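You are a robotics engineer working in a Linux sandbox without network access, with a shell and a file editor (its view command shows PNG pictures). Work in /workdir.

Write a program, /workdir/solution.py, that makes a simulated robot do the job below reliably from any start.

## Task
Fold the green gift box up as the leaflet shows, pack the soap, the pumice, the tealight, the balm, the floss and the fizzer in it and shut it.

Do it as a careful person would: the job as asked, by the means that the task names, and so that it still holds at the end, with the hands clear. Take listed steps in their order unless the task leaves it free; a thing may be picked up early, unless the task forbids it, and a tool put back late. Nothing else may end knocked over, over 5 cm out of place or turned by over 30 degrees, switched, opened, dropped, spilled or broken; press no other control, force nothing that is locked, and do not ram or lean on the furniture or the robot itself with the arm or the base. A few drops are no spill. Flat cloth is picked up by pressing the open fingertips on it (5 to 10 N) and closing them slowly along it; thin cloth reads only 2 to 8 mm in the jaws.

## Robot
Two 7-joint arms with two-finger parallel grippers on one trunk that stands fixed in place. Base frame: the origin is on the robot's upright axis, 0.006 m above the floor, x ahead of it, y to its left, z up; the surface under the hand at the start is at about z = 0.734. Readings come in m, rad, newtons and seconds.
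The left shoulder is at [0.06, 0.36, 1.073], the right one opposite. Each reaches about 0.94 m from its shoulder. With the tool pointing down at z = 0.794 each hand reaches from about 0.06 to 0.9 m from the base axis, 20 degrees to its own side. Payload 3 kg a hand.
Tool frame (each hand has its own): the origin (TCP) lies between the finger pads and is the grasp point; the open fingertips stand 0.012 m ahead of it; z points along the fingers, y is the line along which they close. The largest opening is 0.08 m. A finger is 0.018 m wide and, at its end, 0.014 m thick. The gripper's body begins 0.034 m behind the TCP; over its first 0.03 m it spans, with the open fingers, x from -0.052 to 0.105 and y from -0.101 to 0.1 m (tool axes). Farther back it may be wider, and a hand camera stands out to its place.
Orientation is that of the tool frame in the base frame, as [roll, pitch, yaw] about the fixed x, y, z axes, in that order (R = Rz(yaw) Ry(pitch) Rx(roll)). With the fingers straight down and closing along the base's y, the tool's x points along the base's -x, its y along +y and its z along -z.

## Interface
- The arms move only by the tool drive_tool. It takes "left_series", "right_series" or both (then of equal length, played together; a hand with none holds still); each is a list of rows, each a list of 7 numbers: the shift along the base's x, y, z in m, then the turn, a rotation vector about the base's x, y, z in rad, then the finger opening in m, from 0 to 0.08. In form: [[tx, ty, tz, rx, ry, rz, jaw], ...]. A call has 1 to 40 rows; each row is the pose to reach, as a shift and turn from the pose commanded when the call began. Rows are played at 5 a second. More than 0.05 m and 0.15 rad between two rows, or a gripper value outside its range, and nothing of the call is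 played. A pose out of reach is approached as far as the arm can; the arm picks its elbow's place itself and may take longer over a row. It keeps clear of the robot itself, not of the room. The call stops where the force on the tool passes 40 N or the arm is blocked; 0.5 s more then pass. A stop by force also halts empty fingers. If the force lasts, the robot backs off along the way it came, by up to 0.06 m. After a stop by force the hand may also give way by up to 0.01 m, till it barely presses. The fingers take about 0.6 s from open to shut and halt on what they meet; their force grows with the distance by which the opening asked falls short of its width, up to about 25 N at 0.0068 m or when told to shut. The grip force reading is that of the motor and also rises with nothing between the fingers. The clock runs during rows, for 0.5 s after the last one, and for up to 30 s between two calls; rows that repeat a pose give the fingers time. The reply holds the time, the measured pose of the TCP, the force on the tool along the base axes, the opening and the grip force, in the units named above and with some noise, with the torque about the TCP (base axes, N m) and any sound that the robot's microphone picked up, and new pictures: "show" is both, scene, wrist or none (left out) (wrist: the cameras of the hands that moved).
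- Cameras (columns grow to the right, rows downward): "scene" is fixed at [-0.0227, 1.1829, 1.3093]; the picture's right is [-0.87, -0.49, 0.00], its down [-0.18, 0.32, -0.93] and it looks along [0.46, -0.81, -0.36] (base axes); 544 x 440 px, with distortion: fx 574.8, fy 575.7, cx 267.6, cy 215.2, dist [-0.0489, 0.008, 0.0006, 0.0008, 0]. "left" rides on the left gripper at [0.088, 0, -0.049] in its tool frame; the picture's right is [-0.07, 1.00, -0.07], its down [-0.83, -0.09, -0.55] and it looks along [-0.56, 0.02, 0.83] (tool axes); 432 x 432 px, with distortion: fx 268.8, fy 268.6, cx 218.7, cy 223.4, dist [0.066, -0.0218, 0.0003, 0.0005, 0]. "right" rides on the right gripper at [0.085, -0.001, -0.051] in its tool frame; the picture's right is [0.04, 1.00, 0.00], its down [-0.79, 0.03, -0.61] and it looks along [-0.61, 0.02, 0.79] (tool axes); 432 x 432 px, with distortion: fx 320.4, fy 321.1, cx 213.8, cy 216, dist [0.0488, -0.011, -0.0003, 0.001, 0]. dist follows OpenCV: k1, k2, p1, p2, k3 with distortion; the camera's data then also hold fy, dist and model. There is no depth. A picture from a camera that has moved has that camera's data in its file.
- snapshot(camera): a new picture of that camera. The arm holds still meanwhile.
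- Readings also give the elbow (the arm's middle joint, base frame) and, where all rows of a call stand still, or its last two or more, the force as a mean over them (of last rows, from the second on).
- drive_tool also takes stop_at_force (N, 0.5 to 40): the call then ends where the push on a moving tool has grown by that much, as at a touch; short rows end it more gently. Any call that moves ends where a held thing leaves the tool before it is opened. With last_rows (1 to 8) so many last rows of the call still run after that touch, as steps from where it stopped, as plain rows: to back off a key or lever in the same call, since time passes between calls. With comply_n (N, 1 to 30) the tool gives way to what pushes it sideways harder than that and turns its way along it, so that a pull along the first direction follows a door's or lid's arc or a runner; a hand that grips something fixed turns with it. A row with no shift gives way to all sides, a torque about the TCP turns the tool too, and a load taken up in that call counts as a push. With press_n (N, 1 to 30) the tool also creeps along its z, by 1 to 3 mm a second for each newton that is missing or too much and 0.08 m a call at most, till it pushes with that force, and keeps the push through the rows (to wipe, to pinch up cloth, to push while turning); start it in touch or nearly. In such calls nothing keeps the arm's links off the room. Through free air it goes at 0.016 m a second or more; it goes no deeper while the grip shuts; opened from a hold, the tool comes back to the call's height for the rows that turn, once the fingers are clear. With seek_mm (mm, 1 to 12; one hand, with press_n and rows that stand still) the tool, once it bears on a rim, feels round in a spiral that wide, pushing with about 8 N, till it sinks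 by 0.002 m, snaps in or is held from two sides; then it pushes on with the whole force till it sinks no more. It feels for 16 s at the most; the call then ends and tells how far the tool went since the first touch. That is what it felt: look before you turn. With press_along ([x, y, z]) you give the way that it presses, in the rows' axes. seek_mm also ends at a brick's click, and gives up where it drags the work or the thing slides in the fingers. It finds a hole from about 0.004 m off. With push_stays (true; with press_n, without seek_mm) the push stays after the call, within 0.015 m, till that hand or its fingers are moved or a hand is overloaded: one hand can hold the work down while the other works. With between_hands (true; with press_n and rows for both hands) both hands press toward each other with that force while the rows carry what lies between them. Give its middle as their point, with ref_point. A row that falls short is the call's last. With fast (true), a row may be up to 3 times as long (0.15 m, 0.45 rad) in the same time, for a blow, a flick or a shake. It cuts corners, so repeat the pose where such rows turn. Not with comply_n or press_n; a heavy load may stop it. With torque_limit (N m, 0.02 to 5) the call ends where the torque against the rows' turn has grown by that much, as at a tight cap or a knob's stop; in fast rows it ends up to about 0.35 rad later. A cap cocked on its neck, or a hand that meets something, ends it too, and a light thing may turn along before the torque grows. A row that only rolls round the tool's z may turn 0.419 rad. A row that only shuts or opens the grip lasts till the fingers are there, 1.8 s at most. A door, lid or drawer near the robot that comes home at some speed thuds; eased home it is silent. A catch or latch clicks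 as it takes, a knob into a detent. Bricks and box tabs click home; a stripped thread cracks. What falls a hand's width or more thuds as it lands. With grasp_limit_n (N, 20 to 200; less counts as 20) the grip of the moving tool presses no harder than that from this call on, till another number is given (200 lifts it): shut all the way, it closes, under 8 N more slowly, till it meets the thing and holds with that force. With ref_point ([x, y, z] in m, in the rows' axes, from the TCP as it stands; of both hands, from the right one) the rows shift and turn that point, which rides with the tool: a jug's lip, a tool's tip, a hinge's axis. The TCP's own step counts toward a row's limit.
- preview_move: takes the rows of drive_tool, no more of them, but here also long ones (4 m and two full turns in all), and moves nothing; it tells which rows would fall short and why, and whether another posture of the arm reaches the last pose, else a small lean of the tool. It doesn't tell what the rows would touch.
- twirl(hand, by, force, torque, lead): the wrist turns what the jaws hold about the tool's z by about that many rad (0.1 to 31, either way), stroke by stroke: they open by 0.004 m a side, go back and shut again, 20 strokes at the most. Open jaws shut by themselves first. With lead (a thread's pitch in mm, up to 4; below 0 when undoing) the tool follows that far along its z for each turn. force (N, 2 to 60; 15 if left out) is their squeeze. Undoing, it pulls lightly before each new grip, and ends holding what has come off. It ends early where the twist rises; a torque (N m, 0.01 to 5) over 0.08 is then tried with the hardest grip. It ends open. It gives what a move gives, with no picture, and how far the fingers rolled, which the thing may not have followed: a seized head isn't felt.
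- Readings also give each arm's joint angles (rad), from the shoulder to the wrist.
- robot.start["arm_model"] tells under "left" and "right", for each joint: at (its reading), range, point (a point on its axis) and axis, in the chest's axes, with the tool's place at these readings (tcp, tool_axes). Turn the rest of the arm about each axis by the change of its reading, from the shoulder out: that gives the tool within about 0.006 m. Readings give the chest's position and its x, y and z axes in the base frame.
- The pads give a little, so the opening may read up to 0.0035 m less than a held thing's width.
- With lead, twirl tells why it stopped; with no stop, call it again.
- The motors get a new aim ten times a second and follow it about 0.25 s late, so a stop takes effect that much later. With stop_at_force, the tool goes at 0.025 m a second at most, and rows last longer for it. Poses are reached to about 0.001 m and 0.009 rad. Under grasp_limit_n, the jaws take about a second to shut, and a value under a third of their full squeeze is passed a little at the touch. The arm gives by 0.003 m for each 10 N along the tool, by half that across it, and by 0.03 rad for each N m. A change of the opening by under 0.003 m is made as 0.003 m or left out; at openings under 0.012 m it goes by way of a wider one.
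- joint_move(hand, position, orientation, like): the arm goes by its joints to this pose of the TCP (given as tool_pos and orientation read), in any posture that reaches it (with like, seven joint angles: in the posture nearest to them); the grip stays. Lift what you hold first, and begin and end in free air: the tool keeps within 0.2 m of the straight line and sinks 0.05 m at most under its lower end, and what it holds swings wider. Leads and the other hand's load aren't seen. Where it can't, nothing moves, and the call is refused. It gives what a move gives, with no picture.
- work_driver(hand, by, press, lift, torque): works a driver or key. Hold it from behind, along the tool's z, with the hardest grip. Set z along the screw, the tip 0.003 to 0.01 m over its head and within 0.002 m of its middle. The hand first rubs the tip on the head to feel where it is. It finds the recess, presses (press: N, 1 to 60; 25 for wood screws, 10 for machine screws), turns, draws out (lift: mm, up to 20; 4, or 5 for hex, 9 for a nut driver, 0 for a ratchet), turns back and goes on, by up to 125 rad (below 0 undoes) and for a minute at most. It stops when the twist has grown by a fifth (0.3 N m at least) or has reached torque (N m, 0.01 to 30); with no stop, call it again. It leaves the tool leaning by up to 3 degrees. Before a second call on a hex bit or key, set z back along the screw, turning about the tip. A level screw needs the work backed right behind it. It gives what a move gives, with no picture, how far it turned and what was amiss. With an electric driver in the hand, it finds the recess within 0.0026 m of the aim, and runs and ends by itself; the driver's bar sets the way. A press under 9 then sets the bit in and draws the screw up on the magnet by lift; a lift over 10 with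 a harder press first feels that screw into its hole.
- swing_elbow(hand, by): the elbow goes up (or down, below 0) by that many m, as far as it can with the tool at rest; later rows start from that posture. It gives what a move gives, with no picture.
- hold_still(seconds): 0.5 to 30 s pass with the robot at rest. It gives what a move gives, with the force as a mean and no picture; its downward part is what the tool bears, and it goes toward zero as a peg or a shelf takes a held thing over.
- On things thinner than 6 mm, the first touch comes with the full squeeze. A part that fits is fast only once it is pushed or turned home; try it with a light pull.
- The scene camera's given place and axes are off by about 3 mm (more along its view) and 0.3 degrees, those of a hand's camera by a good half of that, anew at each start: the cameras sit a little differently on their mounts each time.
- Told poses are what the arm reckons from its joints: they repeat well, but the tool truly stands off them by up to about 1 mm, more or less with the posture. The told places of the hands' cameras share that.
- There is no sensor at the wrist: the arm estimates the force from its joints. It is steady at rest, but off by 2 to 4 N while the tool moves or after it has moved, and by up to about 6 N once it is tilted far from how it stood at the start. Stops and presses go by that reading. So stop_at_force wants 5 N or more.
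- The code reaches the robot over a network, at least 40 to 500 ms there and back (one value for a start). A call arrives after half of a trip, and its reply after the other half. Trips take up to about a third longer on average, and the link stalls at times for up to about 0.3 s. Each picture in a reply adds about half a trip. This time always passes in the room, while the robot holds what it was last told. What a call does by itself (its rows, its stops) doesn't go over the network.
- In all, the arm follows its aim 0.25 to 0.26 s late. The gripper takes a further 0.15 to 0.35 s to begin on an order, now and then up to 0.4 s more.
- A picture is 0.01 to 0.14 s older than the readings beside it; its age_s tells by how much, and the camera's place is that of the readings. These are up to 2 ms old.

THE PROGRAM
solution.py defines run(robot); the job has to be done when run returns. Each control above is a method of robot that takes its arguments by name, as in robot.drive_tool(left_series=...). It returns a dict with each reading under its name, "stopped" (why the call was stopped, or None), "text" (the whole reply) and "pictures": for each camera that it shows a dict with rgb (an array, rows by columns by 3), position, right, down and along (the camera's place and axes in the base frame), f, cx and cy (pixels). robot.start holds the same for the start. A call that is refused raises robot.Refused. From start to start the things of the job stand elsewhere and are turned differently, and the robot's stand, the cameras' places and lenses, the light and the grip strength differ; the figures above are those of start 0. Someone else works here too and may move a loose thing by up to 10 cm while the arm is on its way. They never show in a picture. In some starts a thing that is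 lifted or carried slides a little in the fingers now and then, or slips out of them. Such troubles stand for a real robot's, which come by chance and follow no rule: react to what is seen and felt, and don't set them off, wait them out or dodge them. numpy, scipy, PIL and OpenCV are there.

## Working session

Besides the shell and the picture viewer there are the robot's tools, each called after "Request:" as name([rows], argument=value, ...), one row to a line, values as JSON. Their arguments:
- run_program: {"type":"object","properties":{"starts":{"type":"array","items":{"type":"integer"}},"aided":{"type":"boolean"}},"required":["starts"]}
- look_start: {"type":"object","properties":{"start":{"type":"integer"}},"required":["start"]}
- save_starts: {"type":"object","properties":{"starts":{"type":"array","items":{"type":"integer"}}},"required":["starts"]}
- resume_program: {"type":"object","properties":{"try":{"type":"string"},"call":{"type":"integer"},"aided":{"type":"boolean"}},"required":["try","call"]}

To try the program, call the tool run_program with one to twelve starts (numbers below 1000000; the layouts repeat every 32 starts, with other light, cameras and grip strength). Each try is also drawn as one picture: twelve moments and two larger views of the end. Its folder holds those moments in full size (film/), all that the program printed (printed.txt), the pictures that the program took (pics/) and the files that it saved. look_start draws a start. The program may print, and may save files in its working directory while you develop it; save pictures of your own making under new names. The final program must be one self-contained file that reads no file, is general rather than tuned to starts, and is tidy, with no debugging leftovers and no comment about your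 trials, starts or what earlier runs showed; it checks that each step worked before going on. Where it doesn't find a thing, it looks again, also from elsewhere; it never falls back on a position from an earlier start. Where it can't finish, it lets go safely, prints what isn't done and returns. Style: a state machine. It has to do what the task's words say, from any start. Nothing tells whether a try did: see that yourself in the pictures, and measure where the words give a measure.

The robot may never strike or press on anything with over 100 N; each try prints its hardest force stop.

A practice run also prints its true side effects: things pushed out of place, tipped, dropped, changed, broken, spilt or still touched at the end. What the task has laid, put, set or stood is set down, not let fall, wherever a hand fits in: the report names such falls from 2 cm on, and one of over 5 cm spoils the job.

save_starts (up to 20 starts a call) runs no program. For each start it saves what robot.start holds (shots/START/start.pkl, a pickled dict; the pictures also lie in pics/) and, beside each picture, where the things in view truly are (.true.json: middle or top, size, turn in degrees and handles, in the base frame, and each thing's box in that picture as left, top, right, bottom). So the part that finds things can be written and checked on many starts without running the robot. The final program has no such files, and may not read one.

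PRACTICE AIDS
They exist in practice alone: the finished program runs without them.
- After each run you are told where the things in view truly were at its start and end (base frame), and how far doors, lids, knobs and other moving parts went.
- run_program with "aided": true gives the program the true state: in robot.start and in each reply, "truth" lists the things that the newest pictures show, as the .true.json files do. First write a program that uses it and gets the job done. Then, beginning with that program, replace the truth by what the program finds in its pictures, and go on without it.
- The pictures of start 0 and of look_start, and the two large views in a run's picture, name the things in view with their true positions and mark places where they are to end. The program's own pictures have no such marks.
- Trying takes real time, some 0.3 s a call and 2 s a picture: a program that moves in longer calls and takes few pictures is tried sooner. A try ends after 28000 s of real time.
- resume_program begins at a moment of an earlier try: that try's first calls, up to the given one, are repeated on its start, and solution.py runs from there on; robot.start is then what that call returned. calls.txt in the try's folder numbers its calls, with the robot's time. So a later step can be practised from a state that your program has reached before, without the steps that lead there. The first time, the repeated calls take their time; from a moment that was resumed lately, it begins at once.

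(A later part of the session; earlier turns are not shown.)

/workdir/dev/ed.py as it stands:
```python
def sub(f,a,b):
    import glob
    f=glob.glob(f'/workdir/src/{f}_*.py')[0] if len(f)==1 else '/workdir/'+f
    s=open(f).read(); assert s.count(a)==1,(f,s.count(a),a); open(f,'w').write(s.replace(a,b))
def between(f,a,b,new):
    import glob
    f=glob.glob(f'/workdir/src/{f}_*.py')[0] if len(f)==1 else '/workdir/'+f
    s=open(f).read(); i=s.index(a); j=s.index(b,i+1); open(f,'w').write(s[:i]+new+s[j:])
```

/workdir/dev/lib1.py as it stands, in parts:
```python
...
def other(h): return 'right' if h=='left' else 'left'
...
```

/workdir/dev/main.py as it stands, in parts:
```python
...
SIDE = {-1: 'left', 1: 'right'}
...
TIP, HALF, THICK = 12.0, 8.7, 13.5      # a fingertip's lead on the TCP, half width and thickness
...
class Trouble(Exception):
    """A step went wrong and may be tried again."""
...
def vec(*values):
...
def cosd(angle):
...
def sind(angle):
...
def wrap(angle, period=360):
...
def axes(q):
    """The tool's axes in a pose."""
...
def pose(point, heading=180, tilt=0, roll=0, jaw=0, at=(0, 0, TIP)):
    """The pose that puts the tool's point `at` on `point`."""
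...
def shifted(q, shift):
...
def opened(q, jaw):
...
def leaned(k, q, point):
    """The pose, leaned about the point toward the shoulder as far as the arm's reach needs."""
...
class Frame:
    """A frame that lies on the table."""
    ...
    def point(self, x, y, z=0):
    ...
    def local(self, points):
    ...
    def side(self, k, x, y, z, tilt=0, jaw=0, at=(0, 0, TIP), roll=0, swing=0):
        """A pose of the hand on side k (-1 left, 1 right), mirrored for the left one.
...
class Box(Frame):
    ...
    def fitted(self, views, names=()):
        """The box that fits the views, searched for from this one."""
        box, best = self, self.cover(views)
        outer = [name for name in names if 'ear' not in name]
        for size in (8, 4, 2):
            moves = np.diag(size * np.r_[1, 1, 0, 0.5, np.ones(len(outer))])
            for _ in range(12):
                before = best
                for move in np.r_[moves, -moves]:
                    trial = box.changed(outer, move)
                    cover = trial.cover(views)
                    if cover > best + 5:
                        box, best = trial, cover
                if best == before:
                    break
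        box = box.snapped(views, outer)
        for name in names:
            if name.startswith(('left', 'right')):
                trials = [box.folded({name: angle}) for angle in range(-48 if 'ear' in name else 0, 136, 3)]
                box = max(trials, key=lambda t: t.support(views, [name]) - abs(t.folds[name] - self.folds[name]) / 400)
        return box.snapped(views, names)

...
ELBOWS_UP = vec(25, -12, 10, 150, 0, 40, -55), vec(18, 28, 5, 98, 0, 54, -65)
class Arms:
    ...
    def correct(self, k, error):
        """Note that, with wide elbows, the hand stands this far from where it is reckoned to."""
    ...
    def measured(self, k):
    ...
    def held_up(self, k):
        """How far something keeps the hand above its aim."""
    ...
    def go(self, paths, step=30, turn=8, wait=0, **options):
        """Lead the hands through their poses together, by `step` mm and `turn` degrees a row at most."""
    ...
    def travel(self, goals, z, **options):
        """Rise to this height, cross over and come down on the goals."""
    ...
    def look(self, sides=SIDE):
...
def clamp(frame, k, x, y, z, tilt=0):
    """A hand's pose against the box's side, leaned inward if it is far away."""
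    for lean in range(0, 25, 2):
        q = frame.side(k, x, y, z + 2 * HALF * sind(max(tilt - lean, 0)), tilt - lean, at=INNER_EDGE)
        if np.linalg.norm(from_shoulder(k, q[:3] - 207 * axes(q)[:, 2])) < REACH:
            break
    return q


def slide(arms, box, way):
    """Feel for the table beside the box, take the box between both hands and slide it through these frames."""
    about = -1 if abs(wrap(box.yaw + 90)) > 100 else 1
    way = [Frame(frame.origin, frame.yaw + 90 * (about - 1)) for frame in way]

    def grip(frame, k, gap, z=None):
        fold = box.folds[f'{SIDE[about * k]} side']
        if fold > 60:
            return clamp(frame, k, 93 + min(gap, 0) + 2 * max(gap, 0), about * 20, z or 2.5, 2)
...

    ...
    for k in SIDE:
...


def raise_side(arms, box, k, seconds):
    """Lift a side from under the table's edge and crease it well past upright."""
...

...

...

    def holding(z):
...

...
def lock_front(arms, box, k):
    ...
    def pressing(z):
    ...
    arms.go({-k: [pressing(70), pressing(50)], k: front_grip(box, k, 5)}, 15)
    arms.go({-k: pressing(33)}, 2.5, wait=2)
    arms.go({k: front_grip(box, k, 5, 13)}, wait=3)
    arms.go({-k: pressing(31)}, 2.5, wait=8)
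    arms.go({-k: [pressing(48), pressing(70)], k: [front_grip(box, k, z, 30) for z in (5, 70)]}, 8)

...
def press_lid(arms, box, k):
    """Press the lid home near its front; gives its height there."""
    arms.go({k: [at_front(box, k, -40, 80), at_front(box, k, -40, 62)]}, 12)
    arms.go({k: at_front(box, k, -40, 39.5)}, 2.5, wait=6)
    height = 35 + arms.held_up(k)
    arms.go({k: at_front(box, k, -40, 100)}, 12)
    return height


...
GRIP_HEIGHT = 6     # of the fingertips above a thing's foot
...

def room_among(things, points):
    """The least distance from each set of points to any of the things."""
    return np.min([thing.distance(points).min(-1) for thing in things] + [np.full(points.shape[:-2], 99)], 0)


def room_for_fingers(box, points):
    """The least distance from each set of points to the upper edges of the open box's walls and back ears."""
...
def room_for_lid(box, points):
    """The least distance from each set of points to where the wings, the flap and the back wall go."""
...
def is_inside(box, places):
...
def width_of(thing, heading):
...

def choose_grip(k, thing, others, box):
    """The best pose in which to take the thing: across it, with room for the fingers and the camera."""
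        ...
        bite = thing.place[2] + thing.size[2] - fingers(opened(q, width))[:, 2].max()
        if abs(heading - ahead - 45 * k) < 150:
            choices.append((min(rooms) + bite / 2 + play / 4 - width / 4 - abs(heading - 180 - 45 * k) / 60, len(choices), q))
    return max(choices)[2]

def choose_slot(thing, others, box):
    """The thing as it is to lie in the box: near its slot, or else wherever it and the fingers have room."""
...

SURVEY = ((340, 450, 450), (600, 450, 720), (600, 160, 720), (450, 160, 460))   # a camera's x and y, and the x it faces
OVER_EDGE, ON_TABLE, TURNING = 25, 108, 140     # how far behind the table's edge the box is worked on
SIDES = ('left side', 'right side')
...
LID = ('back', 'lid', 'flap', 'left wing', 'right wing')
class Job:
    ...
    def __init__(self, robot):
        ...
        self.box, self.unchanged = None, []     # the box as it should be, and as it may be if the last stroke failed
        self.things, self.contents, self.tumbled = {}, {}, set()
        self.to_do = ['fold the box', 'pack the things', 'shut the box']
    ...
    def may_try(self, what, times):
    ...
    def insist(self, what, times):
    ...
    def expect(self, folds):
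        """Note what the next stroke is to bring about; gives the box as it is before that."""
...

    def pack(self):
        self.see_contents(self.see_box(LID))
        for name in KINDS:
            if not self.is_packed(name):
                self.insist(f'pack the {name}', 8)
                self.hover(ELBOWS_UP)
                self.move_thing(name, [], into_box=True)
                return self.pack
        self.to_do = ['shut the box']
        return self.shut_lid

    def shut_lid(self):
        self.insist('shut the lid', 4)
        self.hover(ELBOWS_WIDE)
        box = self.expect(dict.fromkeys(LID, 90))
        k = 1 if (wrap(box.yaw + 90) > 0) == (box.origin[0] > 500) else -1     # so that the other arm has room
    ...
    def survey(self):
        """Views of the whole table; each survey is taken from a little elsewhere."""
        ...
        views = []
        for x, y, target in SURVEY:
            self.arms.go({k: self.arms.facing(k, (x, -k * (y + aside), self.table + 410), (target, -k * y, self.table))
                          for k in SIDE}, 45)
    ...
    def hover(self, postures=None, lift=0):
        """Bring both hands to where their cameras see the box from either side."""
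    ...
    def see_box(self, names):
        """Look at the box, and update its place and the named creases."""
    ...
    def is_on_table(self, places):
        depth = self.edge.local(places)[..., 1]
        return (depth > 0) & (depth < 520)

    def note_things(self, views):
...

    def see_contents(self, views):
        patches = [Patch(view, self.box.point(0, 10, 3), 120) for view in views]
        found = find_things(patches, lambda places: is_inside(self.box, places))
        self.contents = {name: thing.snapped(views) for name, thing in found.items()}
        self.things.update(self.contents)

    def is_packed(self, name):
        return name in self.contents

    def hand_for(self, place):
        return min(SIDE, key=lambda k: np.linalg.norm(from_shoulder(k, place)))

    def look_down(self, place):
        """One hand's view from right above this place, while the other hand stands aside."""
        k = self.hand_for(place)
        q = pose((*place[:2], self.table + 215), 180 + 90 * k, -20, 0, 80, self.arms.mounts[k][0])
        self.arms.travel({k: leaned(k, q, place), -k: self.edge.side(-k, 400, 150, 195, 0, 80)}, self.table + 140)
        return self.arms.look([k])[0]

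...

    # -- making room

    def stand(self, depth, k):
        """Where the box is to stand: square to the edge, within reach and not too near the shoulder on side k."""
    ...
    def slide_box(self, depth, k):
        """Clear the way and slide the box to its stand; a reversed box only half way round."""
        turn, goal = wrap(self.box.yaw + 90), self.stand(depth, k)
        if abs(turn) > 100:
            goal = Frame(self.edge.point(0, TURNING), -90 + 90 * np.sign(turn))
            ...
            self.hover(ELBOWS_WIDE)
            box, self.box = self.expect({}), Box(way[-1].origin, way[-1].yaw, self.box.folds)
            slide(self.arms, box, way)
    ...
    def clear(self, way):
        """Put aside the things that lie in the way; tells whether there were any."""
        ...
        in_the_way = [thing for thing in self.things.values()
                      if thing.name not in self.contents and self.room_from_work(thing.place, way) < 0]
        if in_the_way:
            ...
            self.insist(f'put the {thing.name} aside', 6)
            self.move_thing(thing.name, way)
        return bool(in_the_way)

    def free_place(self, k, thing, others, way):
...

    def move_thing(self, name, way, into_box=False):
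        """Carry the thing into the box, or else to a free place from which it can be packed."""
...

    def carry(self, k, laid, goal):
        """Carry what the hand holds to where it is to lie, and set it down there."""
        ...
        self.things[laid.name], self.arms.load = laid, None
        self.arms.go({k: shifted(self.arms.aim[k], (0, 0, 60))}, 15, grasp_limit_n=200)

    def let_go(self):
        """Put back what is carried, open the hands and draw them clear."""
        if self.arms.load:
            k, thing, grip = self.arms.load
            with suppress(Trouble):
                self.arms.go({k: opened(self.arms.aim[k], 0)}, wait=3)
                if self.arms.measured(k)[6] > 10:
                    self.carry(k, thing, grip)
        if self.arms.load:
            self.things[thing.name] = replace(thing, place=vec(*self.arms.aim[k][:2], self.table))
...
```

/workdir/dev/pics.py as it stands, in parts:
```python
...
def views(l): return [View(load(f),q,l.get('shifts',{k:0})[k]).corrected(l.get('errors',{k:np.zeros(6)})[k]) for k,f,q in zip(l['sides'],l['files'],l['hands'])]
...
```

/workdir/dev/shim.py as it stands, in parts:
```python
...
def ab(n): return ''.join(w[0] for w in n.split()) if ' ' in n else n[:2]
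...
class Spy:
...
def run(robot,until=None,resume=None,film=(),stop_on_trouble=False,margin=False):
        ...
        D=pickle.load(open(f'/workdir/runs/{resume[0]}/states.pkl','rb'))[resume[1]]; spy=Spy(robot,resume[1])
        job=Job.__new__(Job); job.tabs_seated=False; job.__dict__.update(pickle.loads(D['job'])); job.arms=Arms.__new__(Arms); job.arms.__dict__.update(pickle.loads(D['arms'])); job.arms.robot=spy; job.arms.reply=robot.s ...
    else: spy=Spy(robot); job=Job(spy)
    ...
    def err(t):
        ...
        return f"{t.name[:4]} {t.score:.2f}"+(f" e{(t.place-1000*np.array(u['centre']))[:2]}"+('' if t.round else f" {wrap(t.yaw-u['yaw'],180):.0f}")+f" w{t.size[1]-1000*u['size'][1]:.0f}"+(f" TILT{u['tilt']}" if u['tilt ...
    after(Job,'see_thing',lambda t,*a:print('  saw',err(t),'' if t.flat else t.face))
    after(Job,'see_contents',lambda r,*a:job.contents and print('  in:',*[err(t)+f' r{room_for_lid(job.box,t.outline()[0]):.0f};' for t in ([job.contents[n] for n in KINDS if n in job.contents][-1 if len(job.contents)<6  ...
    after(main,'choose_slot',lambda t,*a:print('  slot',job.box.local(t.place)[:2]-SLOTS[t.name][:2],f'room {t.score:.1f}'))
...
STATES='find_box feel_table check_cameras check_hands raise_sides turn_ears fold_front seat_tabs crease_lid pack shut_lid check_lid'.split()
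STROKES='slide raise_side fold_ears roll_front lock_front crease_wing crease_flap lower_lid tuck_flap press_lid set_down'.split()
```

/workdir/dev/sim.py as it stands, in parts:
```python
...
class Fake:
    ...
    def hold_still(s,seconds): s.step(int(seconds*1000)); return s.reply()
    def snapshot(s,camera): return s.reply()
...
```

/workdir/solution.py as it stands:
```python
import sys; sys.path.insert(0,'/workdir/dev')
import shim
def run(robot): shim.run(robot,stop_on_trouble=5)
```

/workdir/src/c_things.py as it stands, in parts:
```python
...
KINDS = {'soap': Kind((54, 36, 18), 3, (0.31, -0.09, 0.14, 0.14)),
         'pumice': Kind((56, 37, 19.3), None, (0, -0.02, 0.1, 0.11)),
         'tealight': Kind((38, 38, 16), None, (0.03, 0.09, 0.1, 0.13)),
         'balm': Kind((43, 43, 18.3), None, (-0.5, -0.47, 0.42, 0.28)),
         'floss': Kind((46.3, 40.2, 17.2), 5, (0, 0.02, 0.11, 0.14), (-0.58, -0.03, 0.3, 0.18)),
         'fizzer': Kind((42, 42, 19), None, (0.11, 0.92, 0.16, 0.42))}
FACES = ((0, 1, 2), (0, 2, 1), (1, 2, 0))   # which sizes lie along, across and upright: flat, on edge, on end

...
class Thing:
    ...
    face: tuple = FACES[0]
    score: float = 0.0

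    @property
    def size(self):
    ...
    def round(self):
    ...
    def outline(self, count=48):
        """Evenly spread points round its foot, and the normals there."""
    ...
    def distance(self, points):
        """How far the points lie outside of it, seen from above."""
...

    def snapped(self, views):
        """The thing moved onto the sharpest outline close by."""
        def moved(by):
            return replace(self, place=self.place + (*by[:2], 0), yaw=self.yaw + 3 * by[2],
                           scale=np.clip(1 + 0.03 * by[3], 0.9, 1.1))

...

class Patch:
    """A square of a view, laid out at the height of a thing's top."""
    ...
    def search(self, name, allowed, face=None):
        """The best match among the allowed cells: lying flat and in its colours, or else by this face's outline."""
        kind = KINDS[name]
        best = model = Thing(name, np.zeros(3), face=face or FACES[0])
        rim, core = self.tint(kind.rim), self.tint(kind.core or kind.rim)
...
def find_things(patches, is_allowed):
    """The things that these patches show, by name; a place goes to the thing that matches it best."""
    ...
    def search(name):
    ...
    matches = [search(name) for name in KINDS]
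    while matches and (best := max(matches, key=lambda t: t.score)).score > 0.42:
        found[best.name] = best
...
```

```bash
cd /workdir/dev && python - <<'E'
from ed import *
# flap
sub('b',"if cover > best + 5:","if cover > best + 5 and all(trial.folds[name] >= min(-8, box.folds[name]) for name in outer):")
# things
sub('c',"""    score: float = 0.0
""","""    plain: bool = False     # known by its outline alone, as when it lies upside down
    score: float = 0.0
""")
sub('c',"""    def snapped(self, views):
        \"\"\"The thing moved onto the sharpest outline close by.\"\"\"
""","""    def snapped(self, views, scale=None):
        \"\"\"The thing moved onto the sharpest outline close by, and scaled to it unless its scale is given.\"\"\"
""")
sub('c',"scale=np.clip(1 + 0.03 * by[3], 0.9, 1.1))","scale=scale or np.clip(1 + 0.03 * by[3], 0.9, 1.1))")
sub('c',"face=face or FACES[0])","face=face or FACES[0], plain=bool(face))")
sub('c',".score > 0.42:",".score > GOOD_MATCH:")
sub('c',"FACES = (","GOOD_MATCH = 0.42\nFACES = (")
open('../src/c_things.py','a').write('''def find_fallen(name, views, floor, others):
    """The best match for a thing that may lie aslant, on top of others, upside down or on its edge."""
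    matches = []
    for face, rise in [(None, rise) for rise in (0, 9, 18)] + [(face, 0) for face in FACES]:
        patch = Patch(views[0], floor + (0, 0, rise), 150, KINDS[name].size[face[2] if face else 2])
        free = (room_among(others, patch.places[:, :, None]) > 0) & (patch.colour[..., 1] > -0.15)
        matches.append(patch.search(name, free if face else True, face).snapped(views))
    return max(matches, key=lambda thing: np.sqrt(thing.score) * min(map(thing.contrast, views)))


''')
between('f',"def room_among","def room_for_fingers","")
sub('c',"class Patch:",'''def room_among(things, points):
    """The least distance from each set of points to any of the things."""
    return np.min([thing.distance(points).min(-1) for thing in things] + [np.full(points.shape[:-2], 99)], 0)


class Patch:''')
# slides
sub('e',"z + 2 * HALF * sind(max(tilt - lean, 0)), tilt - lean","z + 2 * HALF * sind(max(tilt - lean, -1.3)), tilt - lean")
between('e',"def slide(","def raise_side",'''def side_grip(box, frame, k, gap, z=0):
    """Hand k beside the box's side, this much higher than in the grip, when the box lies in that frame."""
    about = -1 if abs(wrap(box.yaw + 90)) > 100 else 1
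    frame, fold = Frame(frame.origin, frame.yaw + 90 * (about - 1)), box.folds[f'{SIDE[about * k]} side']
    if fold > 60:
        return clamp(frame, k, 92.7 + gap + max(gap, 0), about * 20, 2.5 + z, 2)
    return clamp(frame, k, 91.5 + 37 * cosd(fold) + gap, about * 25, 1.5 + z)


def feel_beside(arms, box):
    """Touch the table beside the box, to learn the hands' exact heights."""
    for z, step in ((60, 30), (5, 12), (-4.5, 1.6)):
        arms.go({k: side_grip(box, box, k, 8, z) for k in SIDE}, step, wait=1)
    for k in SIDE:
        if abs(3 - arms.held_up(k)) < 2:
            arms.correct(k, vec(0, 0, 3 - arms.held_up(k)))


def slide(arms, box, way):
    """Take the box between both hands and slide it through these frames; raised sides let it be eased up."""
    lift = 3 * (min(box.folds['left side'], box.folds['right side']) > 60)
    for gap, z, step in ((8, 60, 30), (8, 6, 12), (8, 0, 2), (-1.8, 0, 3)):
        arms.go({k: side_grip(box, way[0], k, gap, z) for k in SIDE}, step)
    arms.go({k: [side_grip(box, frame, k, -1.8, lift) for frame in way[1:]] + [side_grip(box, way[-1], k, -1.8)]
             for k in SIDE}, 11, 3.5)
    for gap, z, step in ((7, 1.5, 5), (9, 60, 30)):
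        arms.go({k: side_grip(box, way[-1], k, gap, z) for k in SIDE}, step)


''')
sub('e',"pressing(33)}, 2.5, wait=2)","pressing(34)}, 2.5, wait=2)")
sub('e',"""    arms.go({-k: pressing(31)}, 2.5, wait=8)
""","""    if 'click' not in arms.sounds:
        arms.go({-k: pressing(31)}, 1, wait=8)
""")
sub('e','''"""Press the lid home near its front; gives its height there."""''','''"""Press the lid home near its front."""''')
sub('e',"""    height = 35 + arms.held_up(k)
""","")
sub('e',"""    return height
""","")
# grips
sub('f',"def choose_grip(k, thing, others, box):","def choose_grip(k, thing, others, box, failed):")
sub('f',"""        if abs(heading - ahead - 45 * k) < 150:
            choices.append((min(rooms) + bite / 2 + play / 4 - width / 4 - abs(heading - 180 - 45 * k) / 60, len(choices), q))
""","""        misses = sum(np.linalg.norm(miss[:3] - q[:3]) < 8 and abs(wrap(miss[3] - q[3], 180)) < 25 for miss in failed)
        merit = min(rooms) + bite / 2 + play / 4 - width / 4 - abs(heading - 180 - 45 * k) / 60 - 10 * misses
        if abs(heading - ahead - 45 * k) < 150:
            choices.append((merit, len(choices), q))
""")
# job
between('g',"SURVEY =","OVER_EDGE,","""SURVEY = ((340, 450, 450, 450), (600, 450, 720, 450), (640, 300, 850, 330),     # the left camera's x and y,
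          (640, 160, 850, 70), (560, 160, 640, 130), (450, 160, 460, 160))      # and the x and y that it faces
""")
sub('g',"for x, y, target in SURVEY:","for x, y, to_x, to_y in SURVEY:")
sub('g',"(target, -k * y, self.table))","(to_x, -k * to_y, self.table))")
sub('g',"return (depth > 0) & (depth < 520)","return (depth > 0) & (depth < 520) & (np.linalg.norm(places[..., :2], axis=-1) < 980)")
sub('g',"self.things, self.contents, self.tumbled = {}, {}, set()","self.things, self.fallen, self.failed_grips = {}, set(), []")
between('g',"    def pack(self):","    def shut_lid",'''    def pack(self):
        contents = self.see_contents(self.see_box(LID))
        for name in [*self.fallen, *KINDS]:
            if name not in contents or not self.lies_well(contents[name]) and self.may_try(f'tidy the {name}', 2):
                self.insist(f'pack the {name}', 8)
                self.hover(ELBOWS_UP)
                thing = self.see_thing(name)
                if not self.lies_well(thing):
                    self.move_thing(thing, [], into_box=True)
                self.fallen.discard(name)
                return self.pack
        self.to_do = ['shut the box']
        return self.shut_lid

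''')
between('g',"    def see_contents","    def hand_for",'''    def see_contents(self, views):
        """The things that lie in the box, less those that fell and want a closer look."""
        found = {name: thing for name, thing in self.things.items() if thing.plain and is_inside(self.box, thing.place)}
        found |= find_things([Patch(view, self.box.point(0, 10, 3), 120) for view in views],
                             lambda places: is_inside(self.box, places))
        contents = {name: thing.snapped(views, self.things.get(name, thing).scale)
                    for name, thing in found.items() if name not in self.fallen}
        self.things.update(contents)
        return contents

    def others(self, thing):
        return [other for other in self.things.values() if other.name != thing.name]

    def lies_well(self, thing):
        """Whether the thing lies flat on the box's floor and leaves room for the lid."""
        return thing.flat and thing.place[2] < self.table + 6 and room_for_lid(self.box, thing.outline()[0]) > -2

''')
between('g',"    def look_down","    # -- making room",'''    def look_down(self, place, aside=0):
        """One hand's view from above this place, while the other hand stands clear."""
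        k = self.hand_for(place)
        q = pose((place[0], place[1] - k * aside, self.table + 215), 180 + 90 * k, -20, 0, 80, self.arms.mounts[k][0])
        self.arms.travel({k: leaned(k, q, place), -k: self.edge.side(-k, 400, 150, 195, 0, 80)}, self.table + 140)
        return self.arms.look([k])[0]

    def see_near(self, last):
        """The thing as it now lies near its last known place, or None."""
        floor = vec(*last.place[:2], self.table + 3 * is_inside(self.box, last.place))
        view = self.look_down(floor)
        found = find_things([Patch(view, floor, 150)], self.is_on_table)
        self.things.update({name: thing for name, thing in found.items() if not is_inside(self.box, thing.place)})
        if last.name in self.fallen or last.plain or last.name not in found:
            thing = find_fallen(last.name, [view, self.look_down(floor, 90)], floor, self.others(last))
            return thing if thing.score > GOOD_MATCH and self.is_on_table(thing.place) else None
        return found[last.name].snapped([view])

    def see_thing(self, name):
        """Where the thing lies now: where it was last seen, or wherever a new survey shows it."""
        for _ in range(4):
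            last = self.things.get(name)
            thing = last and self.see_near(last)
            if not thing:
                self.note_things(self.survey())
                continue
            self.things[name] = thing
            if np.linalg.norm((thing.place - last.place)[:2]) < 30:
                return thing
        raise Trouble(f'the {name} is not to be seen')

''')
sub('g',"""        \"\"\"Clear the way and slide the box to its stand; a reversed box only half way round.\"\"\"
        turn, goal = wrap(self.box.yaw + 90), self.stand(depth, k)
""","""        \"\"\"Clear the way and slide the box toward its stand; large turns are made in steps, well on the table.\"\"\"
        turn = wrap(self.box.yaw + 90)
        goal = self.stand(depth if abs(turn) < 50 else ON_TABLE, k)
""")
sub('g',"""            box, self.box = self.expect({})""","""            if self.may_try('feel beside the box', 1):
                feel_beside(self.arms, self.box)
            box, self.box = self.expect({})""")
sub('g',"if thing.name not in self.contents and self.room_from_work","if not is_inside(self.box, thing.place) and self.room_from_work")
sub('g',"""            self.move_thing(thing.name, way)
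""","""            self.move_thing(self.see_thing(thing.name), way)
""")
between('g',"    def move_thing","    def carry",'''    def move_thing(self, thing, way, into_box=False):
        """Carry the thing into the box, or else to a free place from which it can be packed."""
        k, others = self.hand_for(thing.place), self.others(thing)
        grip = choose_grip(k, thing, others, self.box, self.failed_grips)
        across = thing.round or abs(wrap(grip[3] - thing.yaw, 180)) < 10
        if into_box and thing.flat and across and np.abs(grip[4:6]).max() < 1:
            laid = choose_slot(thing, [other for other in others if is_inside(self.box, other.place)], self.box)
            goal = pose(laid.place + (0, 0, GRIP_HEIGHT), 180 + 22 * k + wrap(laid.yaw - 22 * k, 180))
        else:
            laid = replace(thing, place=self.free_place(k, thing, others, way))
            goal = opened(shifted(grip, laid.place - thing.place), 0)
        self.take(k, thing, grip)
        self.carry(k, laid, goal)

    def take(self, k, thing, grip):
        self.arms.travel({k: shifted(grip, (0, 0, 55))}, self.table + 130)
        seen = Patch(self.arms.look([k])[0], thing.place, 70).search(thing.name, True)
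        if not (thing.plain or thing.name in self.fallen or seen.score > 0.3 and np.linalg.norm(seen.place - thing.place) < 12):
            raise Trouble(f'the {thing.name} is no longer under the hand')
        self.failed_grips.append(grip)
        self.arms.go({k: grip}, 5, stop_at_force=12)
        self.arms.go({k: opened(grip, 0)}, wait=3, grasp_limit_n=20)
        if abs(self.arms.measured(k)[6] + 1 - width_of(thing, grip[3])) > 6:
            self.arms.go({k: grip}, wait=2)
            raise Trouble(f'the {thing.name} is not in the grip as it should be')
        self.arms.load = k, thing, opened(self.failed_grips.pop(), 0)

''')
sub('g',"""        self.arms.go({k: shifted(self.arms.aim[k], (0, 0, 60))}, 15, grasp_limit_n=200)
""","""        if not laid.flat and not is_inside(self.box, laid.place):
            lay_over(self.arms, k)
        self.arms.go({k: shifted(self.arms.aim[k], (0, 0, 60))}, 15, grasp_limit_n=200)
""")
sub('g',"""        if self.arms.load:
            self.things[thing.name] = replace(thing, place=vec(*self.arms.aim[k][:2], self.table))
            self.tumbled.add(thing.name)
""","""        if self.arms.load:
            if self.arms.measured(k)[6] > 10:
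                with suppress(Trouble):
                    self.arms.go({k: shifted(self.arms.aim[k], (0, 0, -55))}, 5, stop_at_force=8)
            self.things[thing.name] = replace(thing, place=vec(*self.arms.aim[k][:2], self.table))
            self.fallen.add(thing.name)
""")
open('../src/f_handling.py','a').write('''def lay_over(arms, k):
    """With one finger, push over the thing that stands on its edge between the open jaws."""
    q = opened(shifted(arms.aim[k], (0, 0, 7)), 80)
    arms.go({k: q}, wait=2)
    arms.go({k: shifted(q, 62 * axes(q)[:, 1] * np.sign(axes(q)[0, 1]))}, 5)


''')
sub('dev/shim.py',"""lambda r,*a:job.contents and print('  in:',*[err(t)+f' r{room_for_lid(job.box,t.outline()[0]):.0f};' for t in ([job.contents[n] for n in KINDS if n in job.contents][-1 if len(job.contents)<6 else 0:])]))""","""lambda r,*a:r and print('  in:',*[err(t)+f' r{room_for_lid(job.box,t.outline()[0]):.0f};' for t in ([r[n] for n in KINDS if n in r][-1 if len(r)<6 else 0:])]))""")
sub('dev/shim.py',"'' if t.flat else t.face)","(t.face,round(t.place[2]-job.table)) if t.plain or t.place[2]>job.table+4 else '')")
sub('dev/shim.py',"STROKES='slide","STROKES='feel_beside slide")
E
tail -c 200 ../src/c_things.py | cat -A | tail -4; ./use ""; cp main.py ../solution.py; cd .. && python -c "import solution"
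```

```text
        matches.append(patch.search(name, free if face else True, face).snapped(views))$
    return max(matches, key=lambda thing: np.sqrt(thing.score) * min(map(thing.contrast, views)))$
$
$
```

```bash
cd /workdir/dev && python - <<'E'
from ed import *
sub('g',"if last.name in self.fallen or last.plain or last.name not in found:","if last.name in self.fallen or last.plain:")
sub('g',"        return found[last.name].snapped([view])\n","        return found[last.name].snapped([view]) if last.name in found else None\n")
sub('g',"""        for name in [*self.fallen, *KINDS]:
""","""        fallen_in = [name for name in self.fallen if is_inside(self.box, self.things[name].place)]
        for name in [*fallen_in, *KINDS]:
""")
E
./use ""; cp main.py ../solution.py; cd .. && python -c "import solution"
```

```text
(no output)
```

Request:
run_program(starts=[40,62])

```text
start 40: the program ran to its end; ended at 506 s after 297 calls; force stops 0; side effects: none; picture: runs/064_start40/film.png
truly, at the start (base frame, m): green gift box middle [0.599, -0.145, 0.742], turned -67.0 degrees; soap middle [0.765, -0.337, 0.751], turned 108.0 degrees; green gift box inside top [0.601, -0.145, 0.744], turned -67.0 degrees; pumice middle [0.682, -0.324, 0.75], turned 88.0 degrees; tealight middle [0.842, 0.001, 0.749], turned -4.0 degrees; balm middle [0.623, 0.154, 0.75], turned 162.0 degrees; floss middle [0.533, -0.41, 0.749], turned -66.0 degrees; fizzer middle [0.544, 0.057, 0.751], turned 165.0 degrees; green gift box left side middle [0.556, -0.043, 0.742], turned to 0.0 degrees (shut 90.0, open 0.0); green gift box left front ear middle [0.479, -0.076, 0.742], turned to 0.0 degrees (shut 90.0, open 0.0); green gift box left back ear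 middle [0.632, -0.011, 0.742], turned to 0.0 degrees (shut 90.0, open 0.0); green gift box front wall middle [0.523, -0.178, 0.742], turned to -0.0 degrees (shut 90.0, open 0.0); green gift box wall top middle [0.502, -0.186, 0.742], turned to -0.0 degrees (shut 90.0, open 0.0); green gift box left lid wing middle [0.711, 0.012, 0.742], turned to 0.0 degrees (shut 90.0, open 0.0); green gift box right front ear middle [0.565, -0.28, 0.742], turned to 0.0 degrees (shut 90.0, open 0.0); green gift box inner wall middle [0.482, -0.195, 0.742], turned to 0.0 degrees (shut 90.0, open 0.0)
truly, at the end (base frame, m): green gift box middle [0.558, -0.007, 0.742], turned -95.0 degrees; soap middle [0.765, -0.337, 0.751], turned 108.0 degrees; green gift box inside top [0.559, -0.007, 0.744], turned -95.0 degrees; pumice middle [0.663, -0.354, 0.75], turned 88.0 degrees; tealight middle [0.775, 0.25, 0.749], turned -4.0 degrees; balm middle [0.658, 0.262, 0.75], turned 161.0 degrees; floss middle [0.533, -0.41, 0.749], turned -66.0 degrees; fizzer middle [0.565, 0.267, 0.751], turned 165.0 degrees; green gift box right back ear middle [0.629, -0.115, 0.762], turned to -28.5 degrees (shut 90.0, open 0.0); green gift box left back ear middle [0.647, 0.085, 0.761], turned to -22.7 degrees (shut 90.0, open 0.0); green gift box right side middle [0.55, -0.097, 0.761], turned to 92.9 degrees (shut 90.0, open 0.0); green gift box left side middle [0.565, 0.084, 0.761], turned to 90.9 degrees (shut 90.0, open 0.0); green gift box right lid wing middle [0.712, -0.122, 0.742], turned to 0.1 degrees (shut 90.0, open 0.0); green gift box left lid wing middle [0.729, 0.079, 0.742], turned to 0.0 degrees (shut 90.0, open 0.0); green gift box back wall middle [0.641, -0.014, 0.742], turned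 to -0.0 degrees (shut 90.0, open 0.0); green gift box right front ear middle [0.469, -0.105, 0.762], turned to -36.4 degrees (shut 90.0, open 0.0)
truly, parts that move: green gift box left side turns from 90 (shut) to 0 (open) degrees: 0 at the start, 0 to 153.3 on the way, 90.9 at the end; green gift box left front ear turns from 90 (shut) to 0 (open) degrees: 0 at the start, -55.7 to 0 on the way, -29.2 at the end; green gift box left back ear turns from 90 (shut) to 0 (open) degrees: 0 at the start, -55.6 to 0 on the way, -22.7 at the end; green gift box front wall turns from 90 (shut) to 0 (open) degrees: -0 at the start, -0 to -0 on the way, -0 at the end; green gift box wall top turns from 90 (shut) to 0 (open) degrees: -0 at the start, -0 to -0 on the way, -0 at the end; green gift box left lid wing turns from 90 (shut) to 0 (open) degrees: 0 at the start, 0 to 0 on the way, 0 at the end; green gift box right front ear turns from 90 (shut) to 0 (open) degrees: 0 at the start, -66.3 to 0 on the way, -36.4 at the end; green gift box inner wall turns from 90 (shut) to 0 (open) degrees: 0 at the start, 0 to 0 on the way, 0 at the end
Could not slide the box into place. Not done: fold the box, pack the things, shut the box.

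start 62: the program ran to its end; ended at 463 s after 291 calls; force stops 0; side effects: none; picture: runs/064_start62/film.png
truly, at the start (base frame, m): green gift box middle [0.666, 0.097, 0.745], turned -173.0 degrees; soap middle [0.71, 0.418, 0.753], turned 74.0 degrees; green gift box inside top [0.666, 0.095, 0.747], turned -173.0 degrees; pumice middle [0.636, 0.398, 0.754], turned 129.0 degrees; tealight middle [0.558, 0.283, 0.752], turned 169.0 degrees; balm middle [0.847, -0.201, 0.753], turned 175.0 degrees; floss middle [0.592, -0.197, 0.753], turned 11.0 degrees; fizzer middle [0.847, 0.031, 0.752], turned 46.0 degrees; green gift box right lid wing middle [0.585, -0.078, 0.745], turned to 0.0 degrees (shut 90.0, open 0.0); green gift box right back ear middle [0.566, 0.002, 0.745], turned to 0.0 degrees (shut 90.0, open 0.0); green gift box lid flap middle [0.694, -0.137, 0.745], turned to 0.0 degrees (shut 90.0, open 0.0); green gift box lid middle [0.685, -0.064, 0.745], turned to -0.0 degrees (shut 90.0, open 0.0); green gift box back wall middle [0.676, 0.014, 0.745], turned to -0.0 degrees (shut 90.0, open 0.0); green gift box right front ear middle [0.547, 0.167, 0.745], turned to 0.0 degrees (shut 90.0, open 0.0); green gift box inner wall middle [0.651, 0.223, 0.745], turned to 0.0 degrees (shut 90.0, open 0.0); green gift box right side middle [0.556, 0.084, 0.745], turned to 0.0 degrees (shut 90.0, open 0.0)
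truly, at the end (base frame, m): green gift box middle [0.567, 0.009, 0.745], turned -84.0 degrees; soap middle [0.71, 0.418, 0.753], turned 74.0 degrees; green gift box inside top [0.569, 0.009, 0.747], turned -84.0 degrees; pumice middle [0.636, 0.398, 0.754], turned 129.0 degrees; tealight middle [0.558, 0.283, 0.752], turned 169.0 degrees; balm middle [0.775, -0.246, 0.753], turned 175.0 degrees; floss middle [0.596, -0.259, 0.753], turned 12.0 degrees; fizzer middle [0.776, 0.321, 0.752], turned 46.0 degrees; green gift box right back ear middle [0.658, -0.082, 0.764], turned to -25.1 degrees (shut 90.0, open 0.0); green gift box left back ear middle [0.636, 0.117, 0.764], turned to -25.7 degrees (shut 90.0, open 0.0); green gift box right side middle [0.577, -0.082, 0.764], turned to 91.7 degrees (shut 90.0, open 0.0); green gift box left side middle [0.557, 0.099, 0.764], turned to 92.0 degrees (shut 90.0, open 0.0); green gift box right lid wing middle [0.741, -0.074, 0.745], turned to 0.1 degrees (shut 90.0, open 0.0); green gift box left lid wing middle [0.719, 0.127, 0.745], turned to 0.0 degrees (shut 90.0, open 0.0); green gift box back wall middle [0.65, 0.018, 0.745], turned to -0.0 degrees (shut 90.0, open 0.0); green gift box right front ear middle [0.498, -0.103, 0.764], turned to -32.1 degrees (shut 90.0, open 0.0)
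truly, parts that move: green gift box right lid wing turns from 90 (shut) to 0 (open) degrees: 0 at the start, 0 to 0.1 on the way, 0.1 at the end; green gift box right back ear turns from 90 (shut) to 0 (open) degrees: 0 at the start, -60.1 to 0 on the way, -25.1 at the end; green gift box lid flap turns from 90 (shut) to 0 (open) degrees: 0 at the start, 0 to 0 on the way, 0 at the end; green gift box lid turns from 90 (shut) to 0 (open) degrees: -0 at the start, -0 to -0 on the way, 0 at the end; green gift box back wall turns from 90 (shut) to 0 (open) degrees: -0 at the start, -0 to 0.3 on the way, -0 at the end; green gift box right front ear turns from 90 (shut) to 0 (open) degrees: 0 at the start, -60.1 to 0 on the way, -32.1 at the end; green gift box inner wall turns from 90 (shut) to 0 (open) degrees: 0 at the start, 0 to 0 on the way, 0 at the end; green gift box right side turns from 90 (shut) to 0 (open) degrees: 0 at the start, 0 to 154.7 on the way, 91.7 at the end
Could not slide the box into place. Not done: fold the box, pack the things, shut the box.
```

```bash
cd /workdir/dev && ls ../runs/064_start40/film ../runs/064_start40/pics | tail -32 | tr '\n' ' '; python mont.py 3 1.2 $(ls ../runs/064_start40/pics/*t.png | tail -2) $(ls ../runs/064_start40/film/* | sed -n '9p') $(ls ../runs/064_start62/pics/*t.png | tail -2) $(ls ../runs/064_start62/film/* | sed -n '9p'); tail -22 ../runs/064_start40/calls.txt | cut -c1-250
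```

```text
254_left.json 254_left.png 255_right.json 255_right.png 265_left.json 265_left.png 266_right.json 266_right.png 277_left.json 277_left.png 278_right.json 278_right.png 289_left.json 289_left.png 290_right.json 290_right.png 301_left.json 301_left.png 302_right.json 302_right.png 312_left.json 312_left.png 313_right.json 313_right.png 324_left.json 324_left.png 325_right.json 325_right.png 336_left.json 336_left.png 337_right.json 337_right.png 276 473.6 s drive_tool
277 476.5 s drive_tool
278 478.0 s drive_tool
279 479.2 s drive_tool
280 480.9 s drive_tool
281 481.1 s snapshot
282 481.4 s snapshot
283 484.3 s drive_tool
284 486.6 s drive_tool
285 488.3 s drive_tool
286 489.5 s drive_tool
287 491.6 s drive_tool
288 494.5 s drive_tool
289 496.0 s drive_tool
290 497.0 s drive_tool
291 498.7 s drive_tool
292 498.9 s snapshot
293 499.1 s snapshot
294 502.1 s drive_tool
295 503.6 s drive_tool
296 504.7 s drive_tool
297 505.7 s drive_tool
```

View /tmp/m.png

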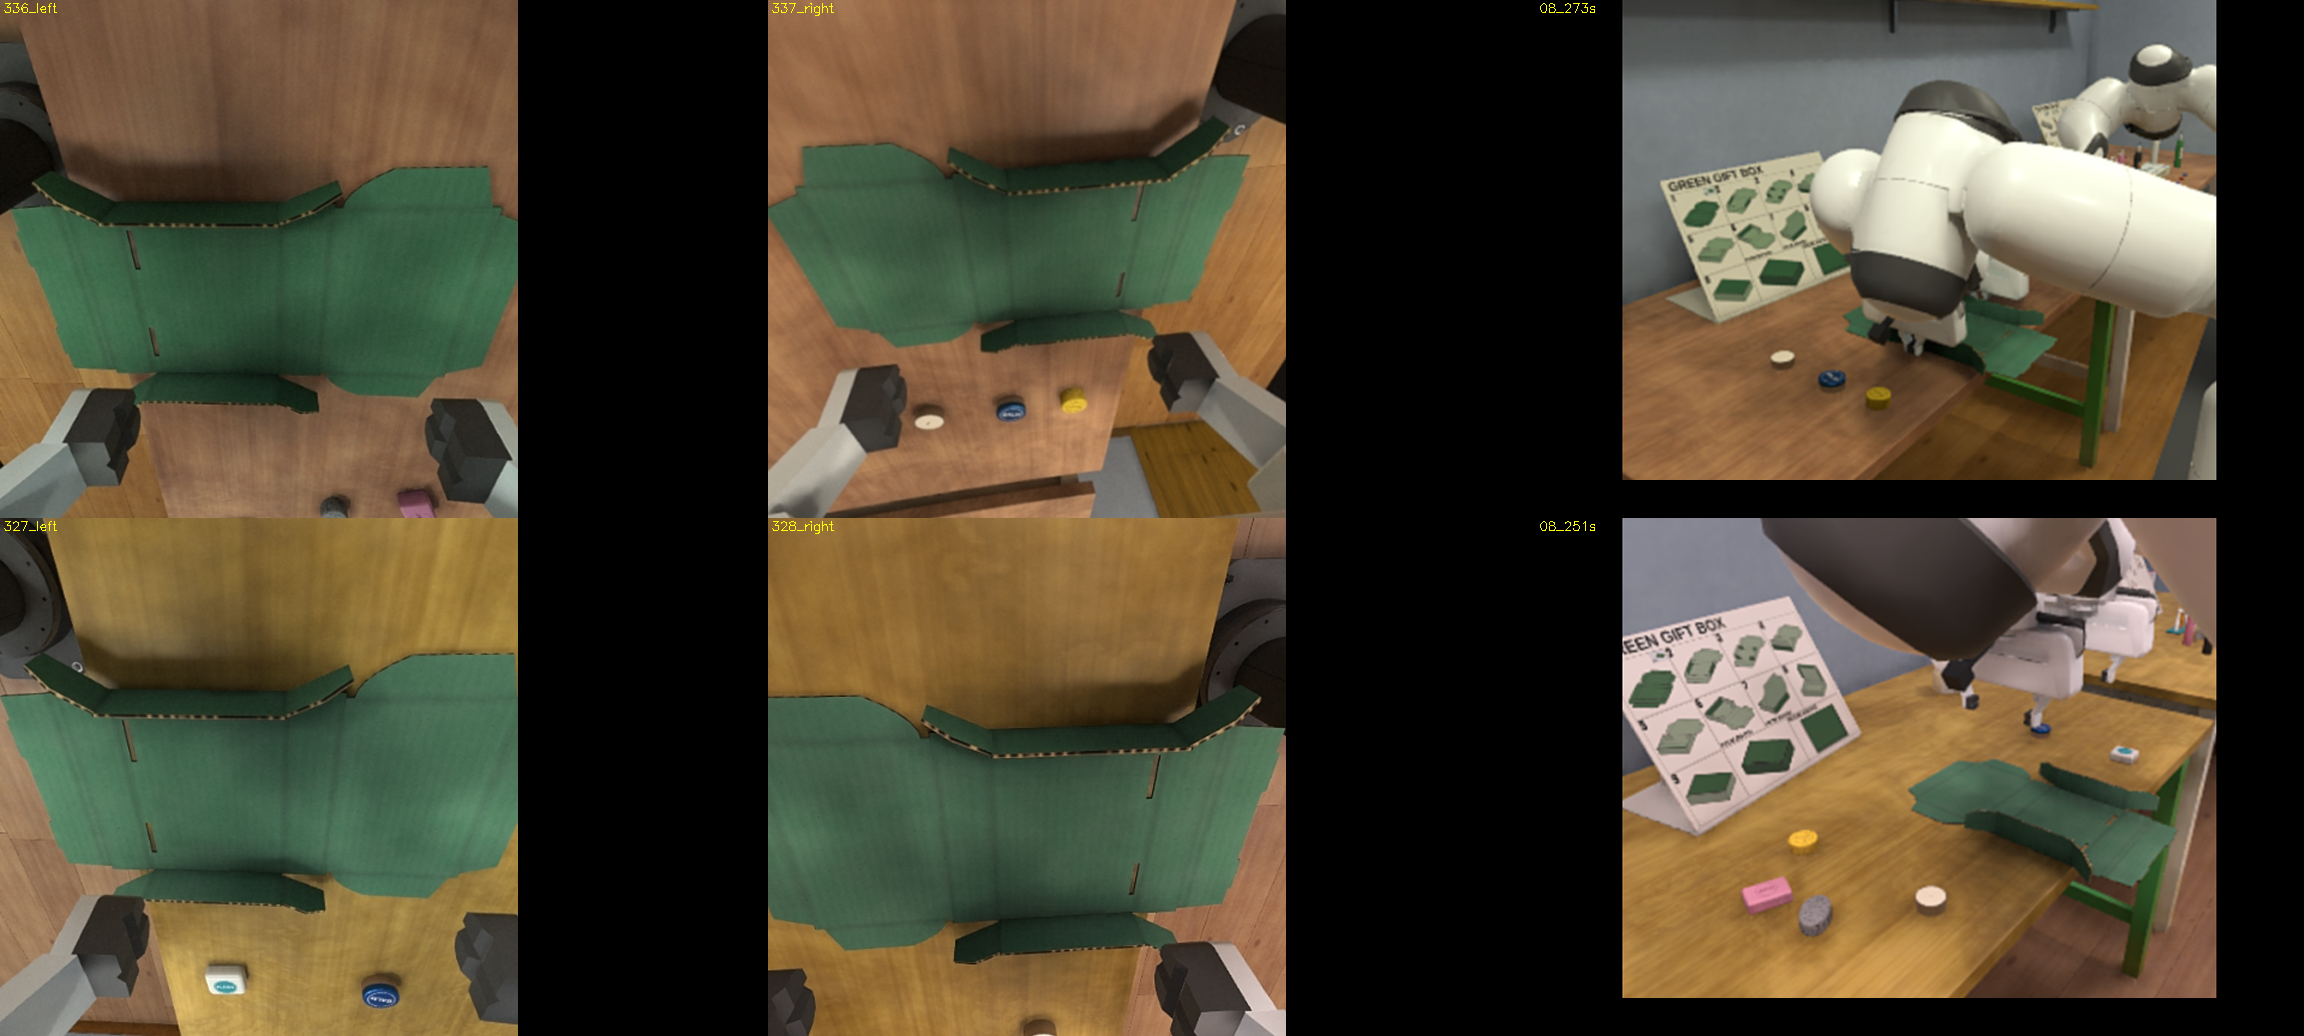

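```bash
cd /workdir/dev && grep -m1 "> turn_ears" ../runs/063_start40/log.txt | cut -c1-80; cat > exp1.py <<'E'
import shim,main
from main import *
def slide(arms,box,way):
    spy=arms.robot
    def rep(tag):
        arms.robot.hold_still(seconds=0.5); r=arms.robot.hold_still(seconds=0.5); spy.fresh={}; spy.snapshot(camera='scene'); b=spy.T['box']
        print(tag,box.local(1000*np.array(b['centre'])),b['tilt'],'box' in spy.fresh,*[f"|{(arms.measured(k)-arms.aim[k])[:3]@box.turn} {np.round(r[h+'_wrist_force']@box.turn)}" for k,h in SIDE.items()],{shim.ab(n):t['now'] for n,t in spy.fresh.items() if 'now' in t and abs(t['now'])>.15})
    print()
    for gap, z, step in ((8, 60, 30), (8, 6, 12), (8, 0, 2), (-1.8, 0, 3)):
        arms.go({k: side_grip(box, way[0], k, gap, z) for k in SIDE}, step)
    rep('clamped')
    for y in (10,30,40,50,56,62,68,74,82):
        f=Frame(box.point(0,y),box.yaw); arms.go({k: side_grip(box, f, k, -1.8, 3) for k in SIDE}, 11); rep(y)
    arms.go({k: side_grip(box, f, k, -1.8, 0) for k in SIDE}, 11); rep('down')
    arms.go({k: side_grip(box, f, k, 7, 1.5) for k in SIDE}, 5); rep('open')
    raise shim.Done
main.slide=slide; main.feel_beside=lambda *a:None
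E
n=$(grep -m1 -o "> turn_ears [0-9]*" ../runs/063_start40/log.txt | cut -d' ' -f3); echo $n
sed -i 's/job.tabs_seated=False;/job.fallen=set(); job.failed_grips=[];/' shim.py
./use "resume=('063_start40',$n)"; sed -i 's/^import shim/import shim,exp1/' ../solution.py
```

```text
> turn_ears 120 t219  box sup 0.84 err [0.4 1.2] -0.0 at [-1. 26.] -0 ls 94/93 l
120
```

Request:
resume_program(try="063_start40", call=120, aided=true)

```text
start 40: the program ran to its end; ended at 274 s after 55 calls; force stops 0; side effects: the hand isn't clear of gift; picture: runs/065_start40/film.png
truly, at the start (base frame, m): green gift box middle [0.599, -0.145, 0.742], turned -67.0 degrees; soap middle [0.765, -0.337, 0.751], turned 108.0 degrees; green gift box inside top [0.601, -0.145, 0.744], turned -67.0 degrees; pumice middle [0.682, -0.324, 0.75], turned 88.0 degrees; tealight middle [0.842, 0.001, 0.749], turned -4.0 degrees; balm middle [0.623, 0.154, 0.75], turned 162.0 degrees; floss middle [0.533, -0.41, 0.749], turned -66.0 degrees; fizzer middle [0.544, 0.057, 0.751], turned 165.0 degrees; green gift box left side middle [0.556, -0.043, 0.742], turned to 0.0 degrees (shut 90.0, open 0.0); green gift box left front ear middle [0.479, -0.076, 0.742], turned to 0.0 degrees (shut 90.0, open 0.0); green gift box left back ear middle [0.632, -0.011, 0.742], turned to 0.0 degrees (shut 90.0, open 0.0); green gift box front wall middle [0.523, -0.178, 0.742], turned to -0.0 degrees (shut 90.0, open 0.0); green gift box wall top middle [0.502, -0.186, 0.742], turned to -0.0 degrees (shut 90.0, open 0.0); green gift box left lid wing middle [0.711, 0.012, 0.742], turned to 0.0 degrees (shut 90.0, open 0.0); green gift box right front ear middle [0.565, -0.28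, 0.742], turned to 0.0 degrees (shut 90.0, open 0.0); green gift box inner wall middle [0.482, -0.195, 0.742], turned to 0.0 degrees (shut 90.0, open 0.0)
truly, at the end (base frame, m): green gift box middle [0.545, -0.006, 0.742], turned -94.0 degrees; soap middle [0.765, -0.337, 0.751], turned 108.0 degrees; green gift box inside top [0.546, -0.006, 0.744], turned -94.0 degrees; pumice middle [0.664, -0.354, 0.75], turned 88.0 degrees; tealight middle [0.842, 0.001, 0.749], turned -4.0 degrees; balm middle [0.654, 0.26, 0.75], turned 162.0 degrees; floss middle [0.533, -0.41, 0.749], turned -66.0 degrees; fizzer middle [0.564, 0.267, 0.751], turned 165.0 degrees; green gift box right back ear middle [0.617, -0.113, 0.762], turned to -28.2 degrees (shut 90.0, open 0.0); green gift box left back ear middle [0.633, 0.088, 0.761], turned to -26.1 degrees (shut 90.0, open 0.0); green gift box right side middle [0.538, -0.096, 0.761], turned to 92.9 degrees (shut 90.0, open 0.0); green gift box left side middle [0.552, 0.084, 0.761], turned to 92.1 degrees (shut 90.0, open 0.0); green gift box left lid wing middle [0.716, 0.082, 0.742], turned to 0.0 degrees (shut 90.0, open 0.0); green gift box right lid wing middle [0.7, -0.119, 0.742], turned to 0.0 degrees (shut 90.0, open 0.0); green gift box back wall middle [0.628, -0.013, 0.742], turned to 0.0 degrees (shut 90.0, open 0.0); green gift box right front ear middle [0.457, -0.104, 0.762], turned to -36.0 degrees (shut 90.0, open 0.0)
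truly, parts that move: green gift box left side turns from 90 (shut) to 0 (open) degrees: 0 at the start, -0.1 to 155.2 on the way, 92.1 at the end; green gift box left front ear turns from 90 (shut) to 0 (open) degrees: 0 at the start, -61.8 to 0 on the way, -33.5 at the end; green gift box left back ear turns from 90 (shut) to 0 (open) degrees: 0 at the start, -61.8 to 0.1 on the way, -26.1 at the end; green gift box front wall turns from 90 (shut) to 0 (open) degrees: -0 at the start, -0 to -0 on the way, -0 at the end; green gift box wall top turns from 90 (shut) to 0 (open) degrees: -0 at the start, -0 to -0 on the way, -0 at the end; green gift box left lid wing turns from 90 (shut) to 0 (open) degrees: 0 at the start, 0 to 0 on the way, 0 at the end; green gift box right front ear turns from 90 (shut) to 0 (open) degrees: 0 at the start, -65.6 to 0 on the way, -36 at the end; green gift box inner wall turns from 90 (shut) to 0 (open) degrees: 0 at the start, 0 to 0 on the way, 0 at the end
```

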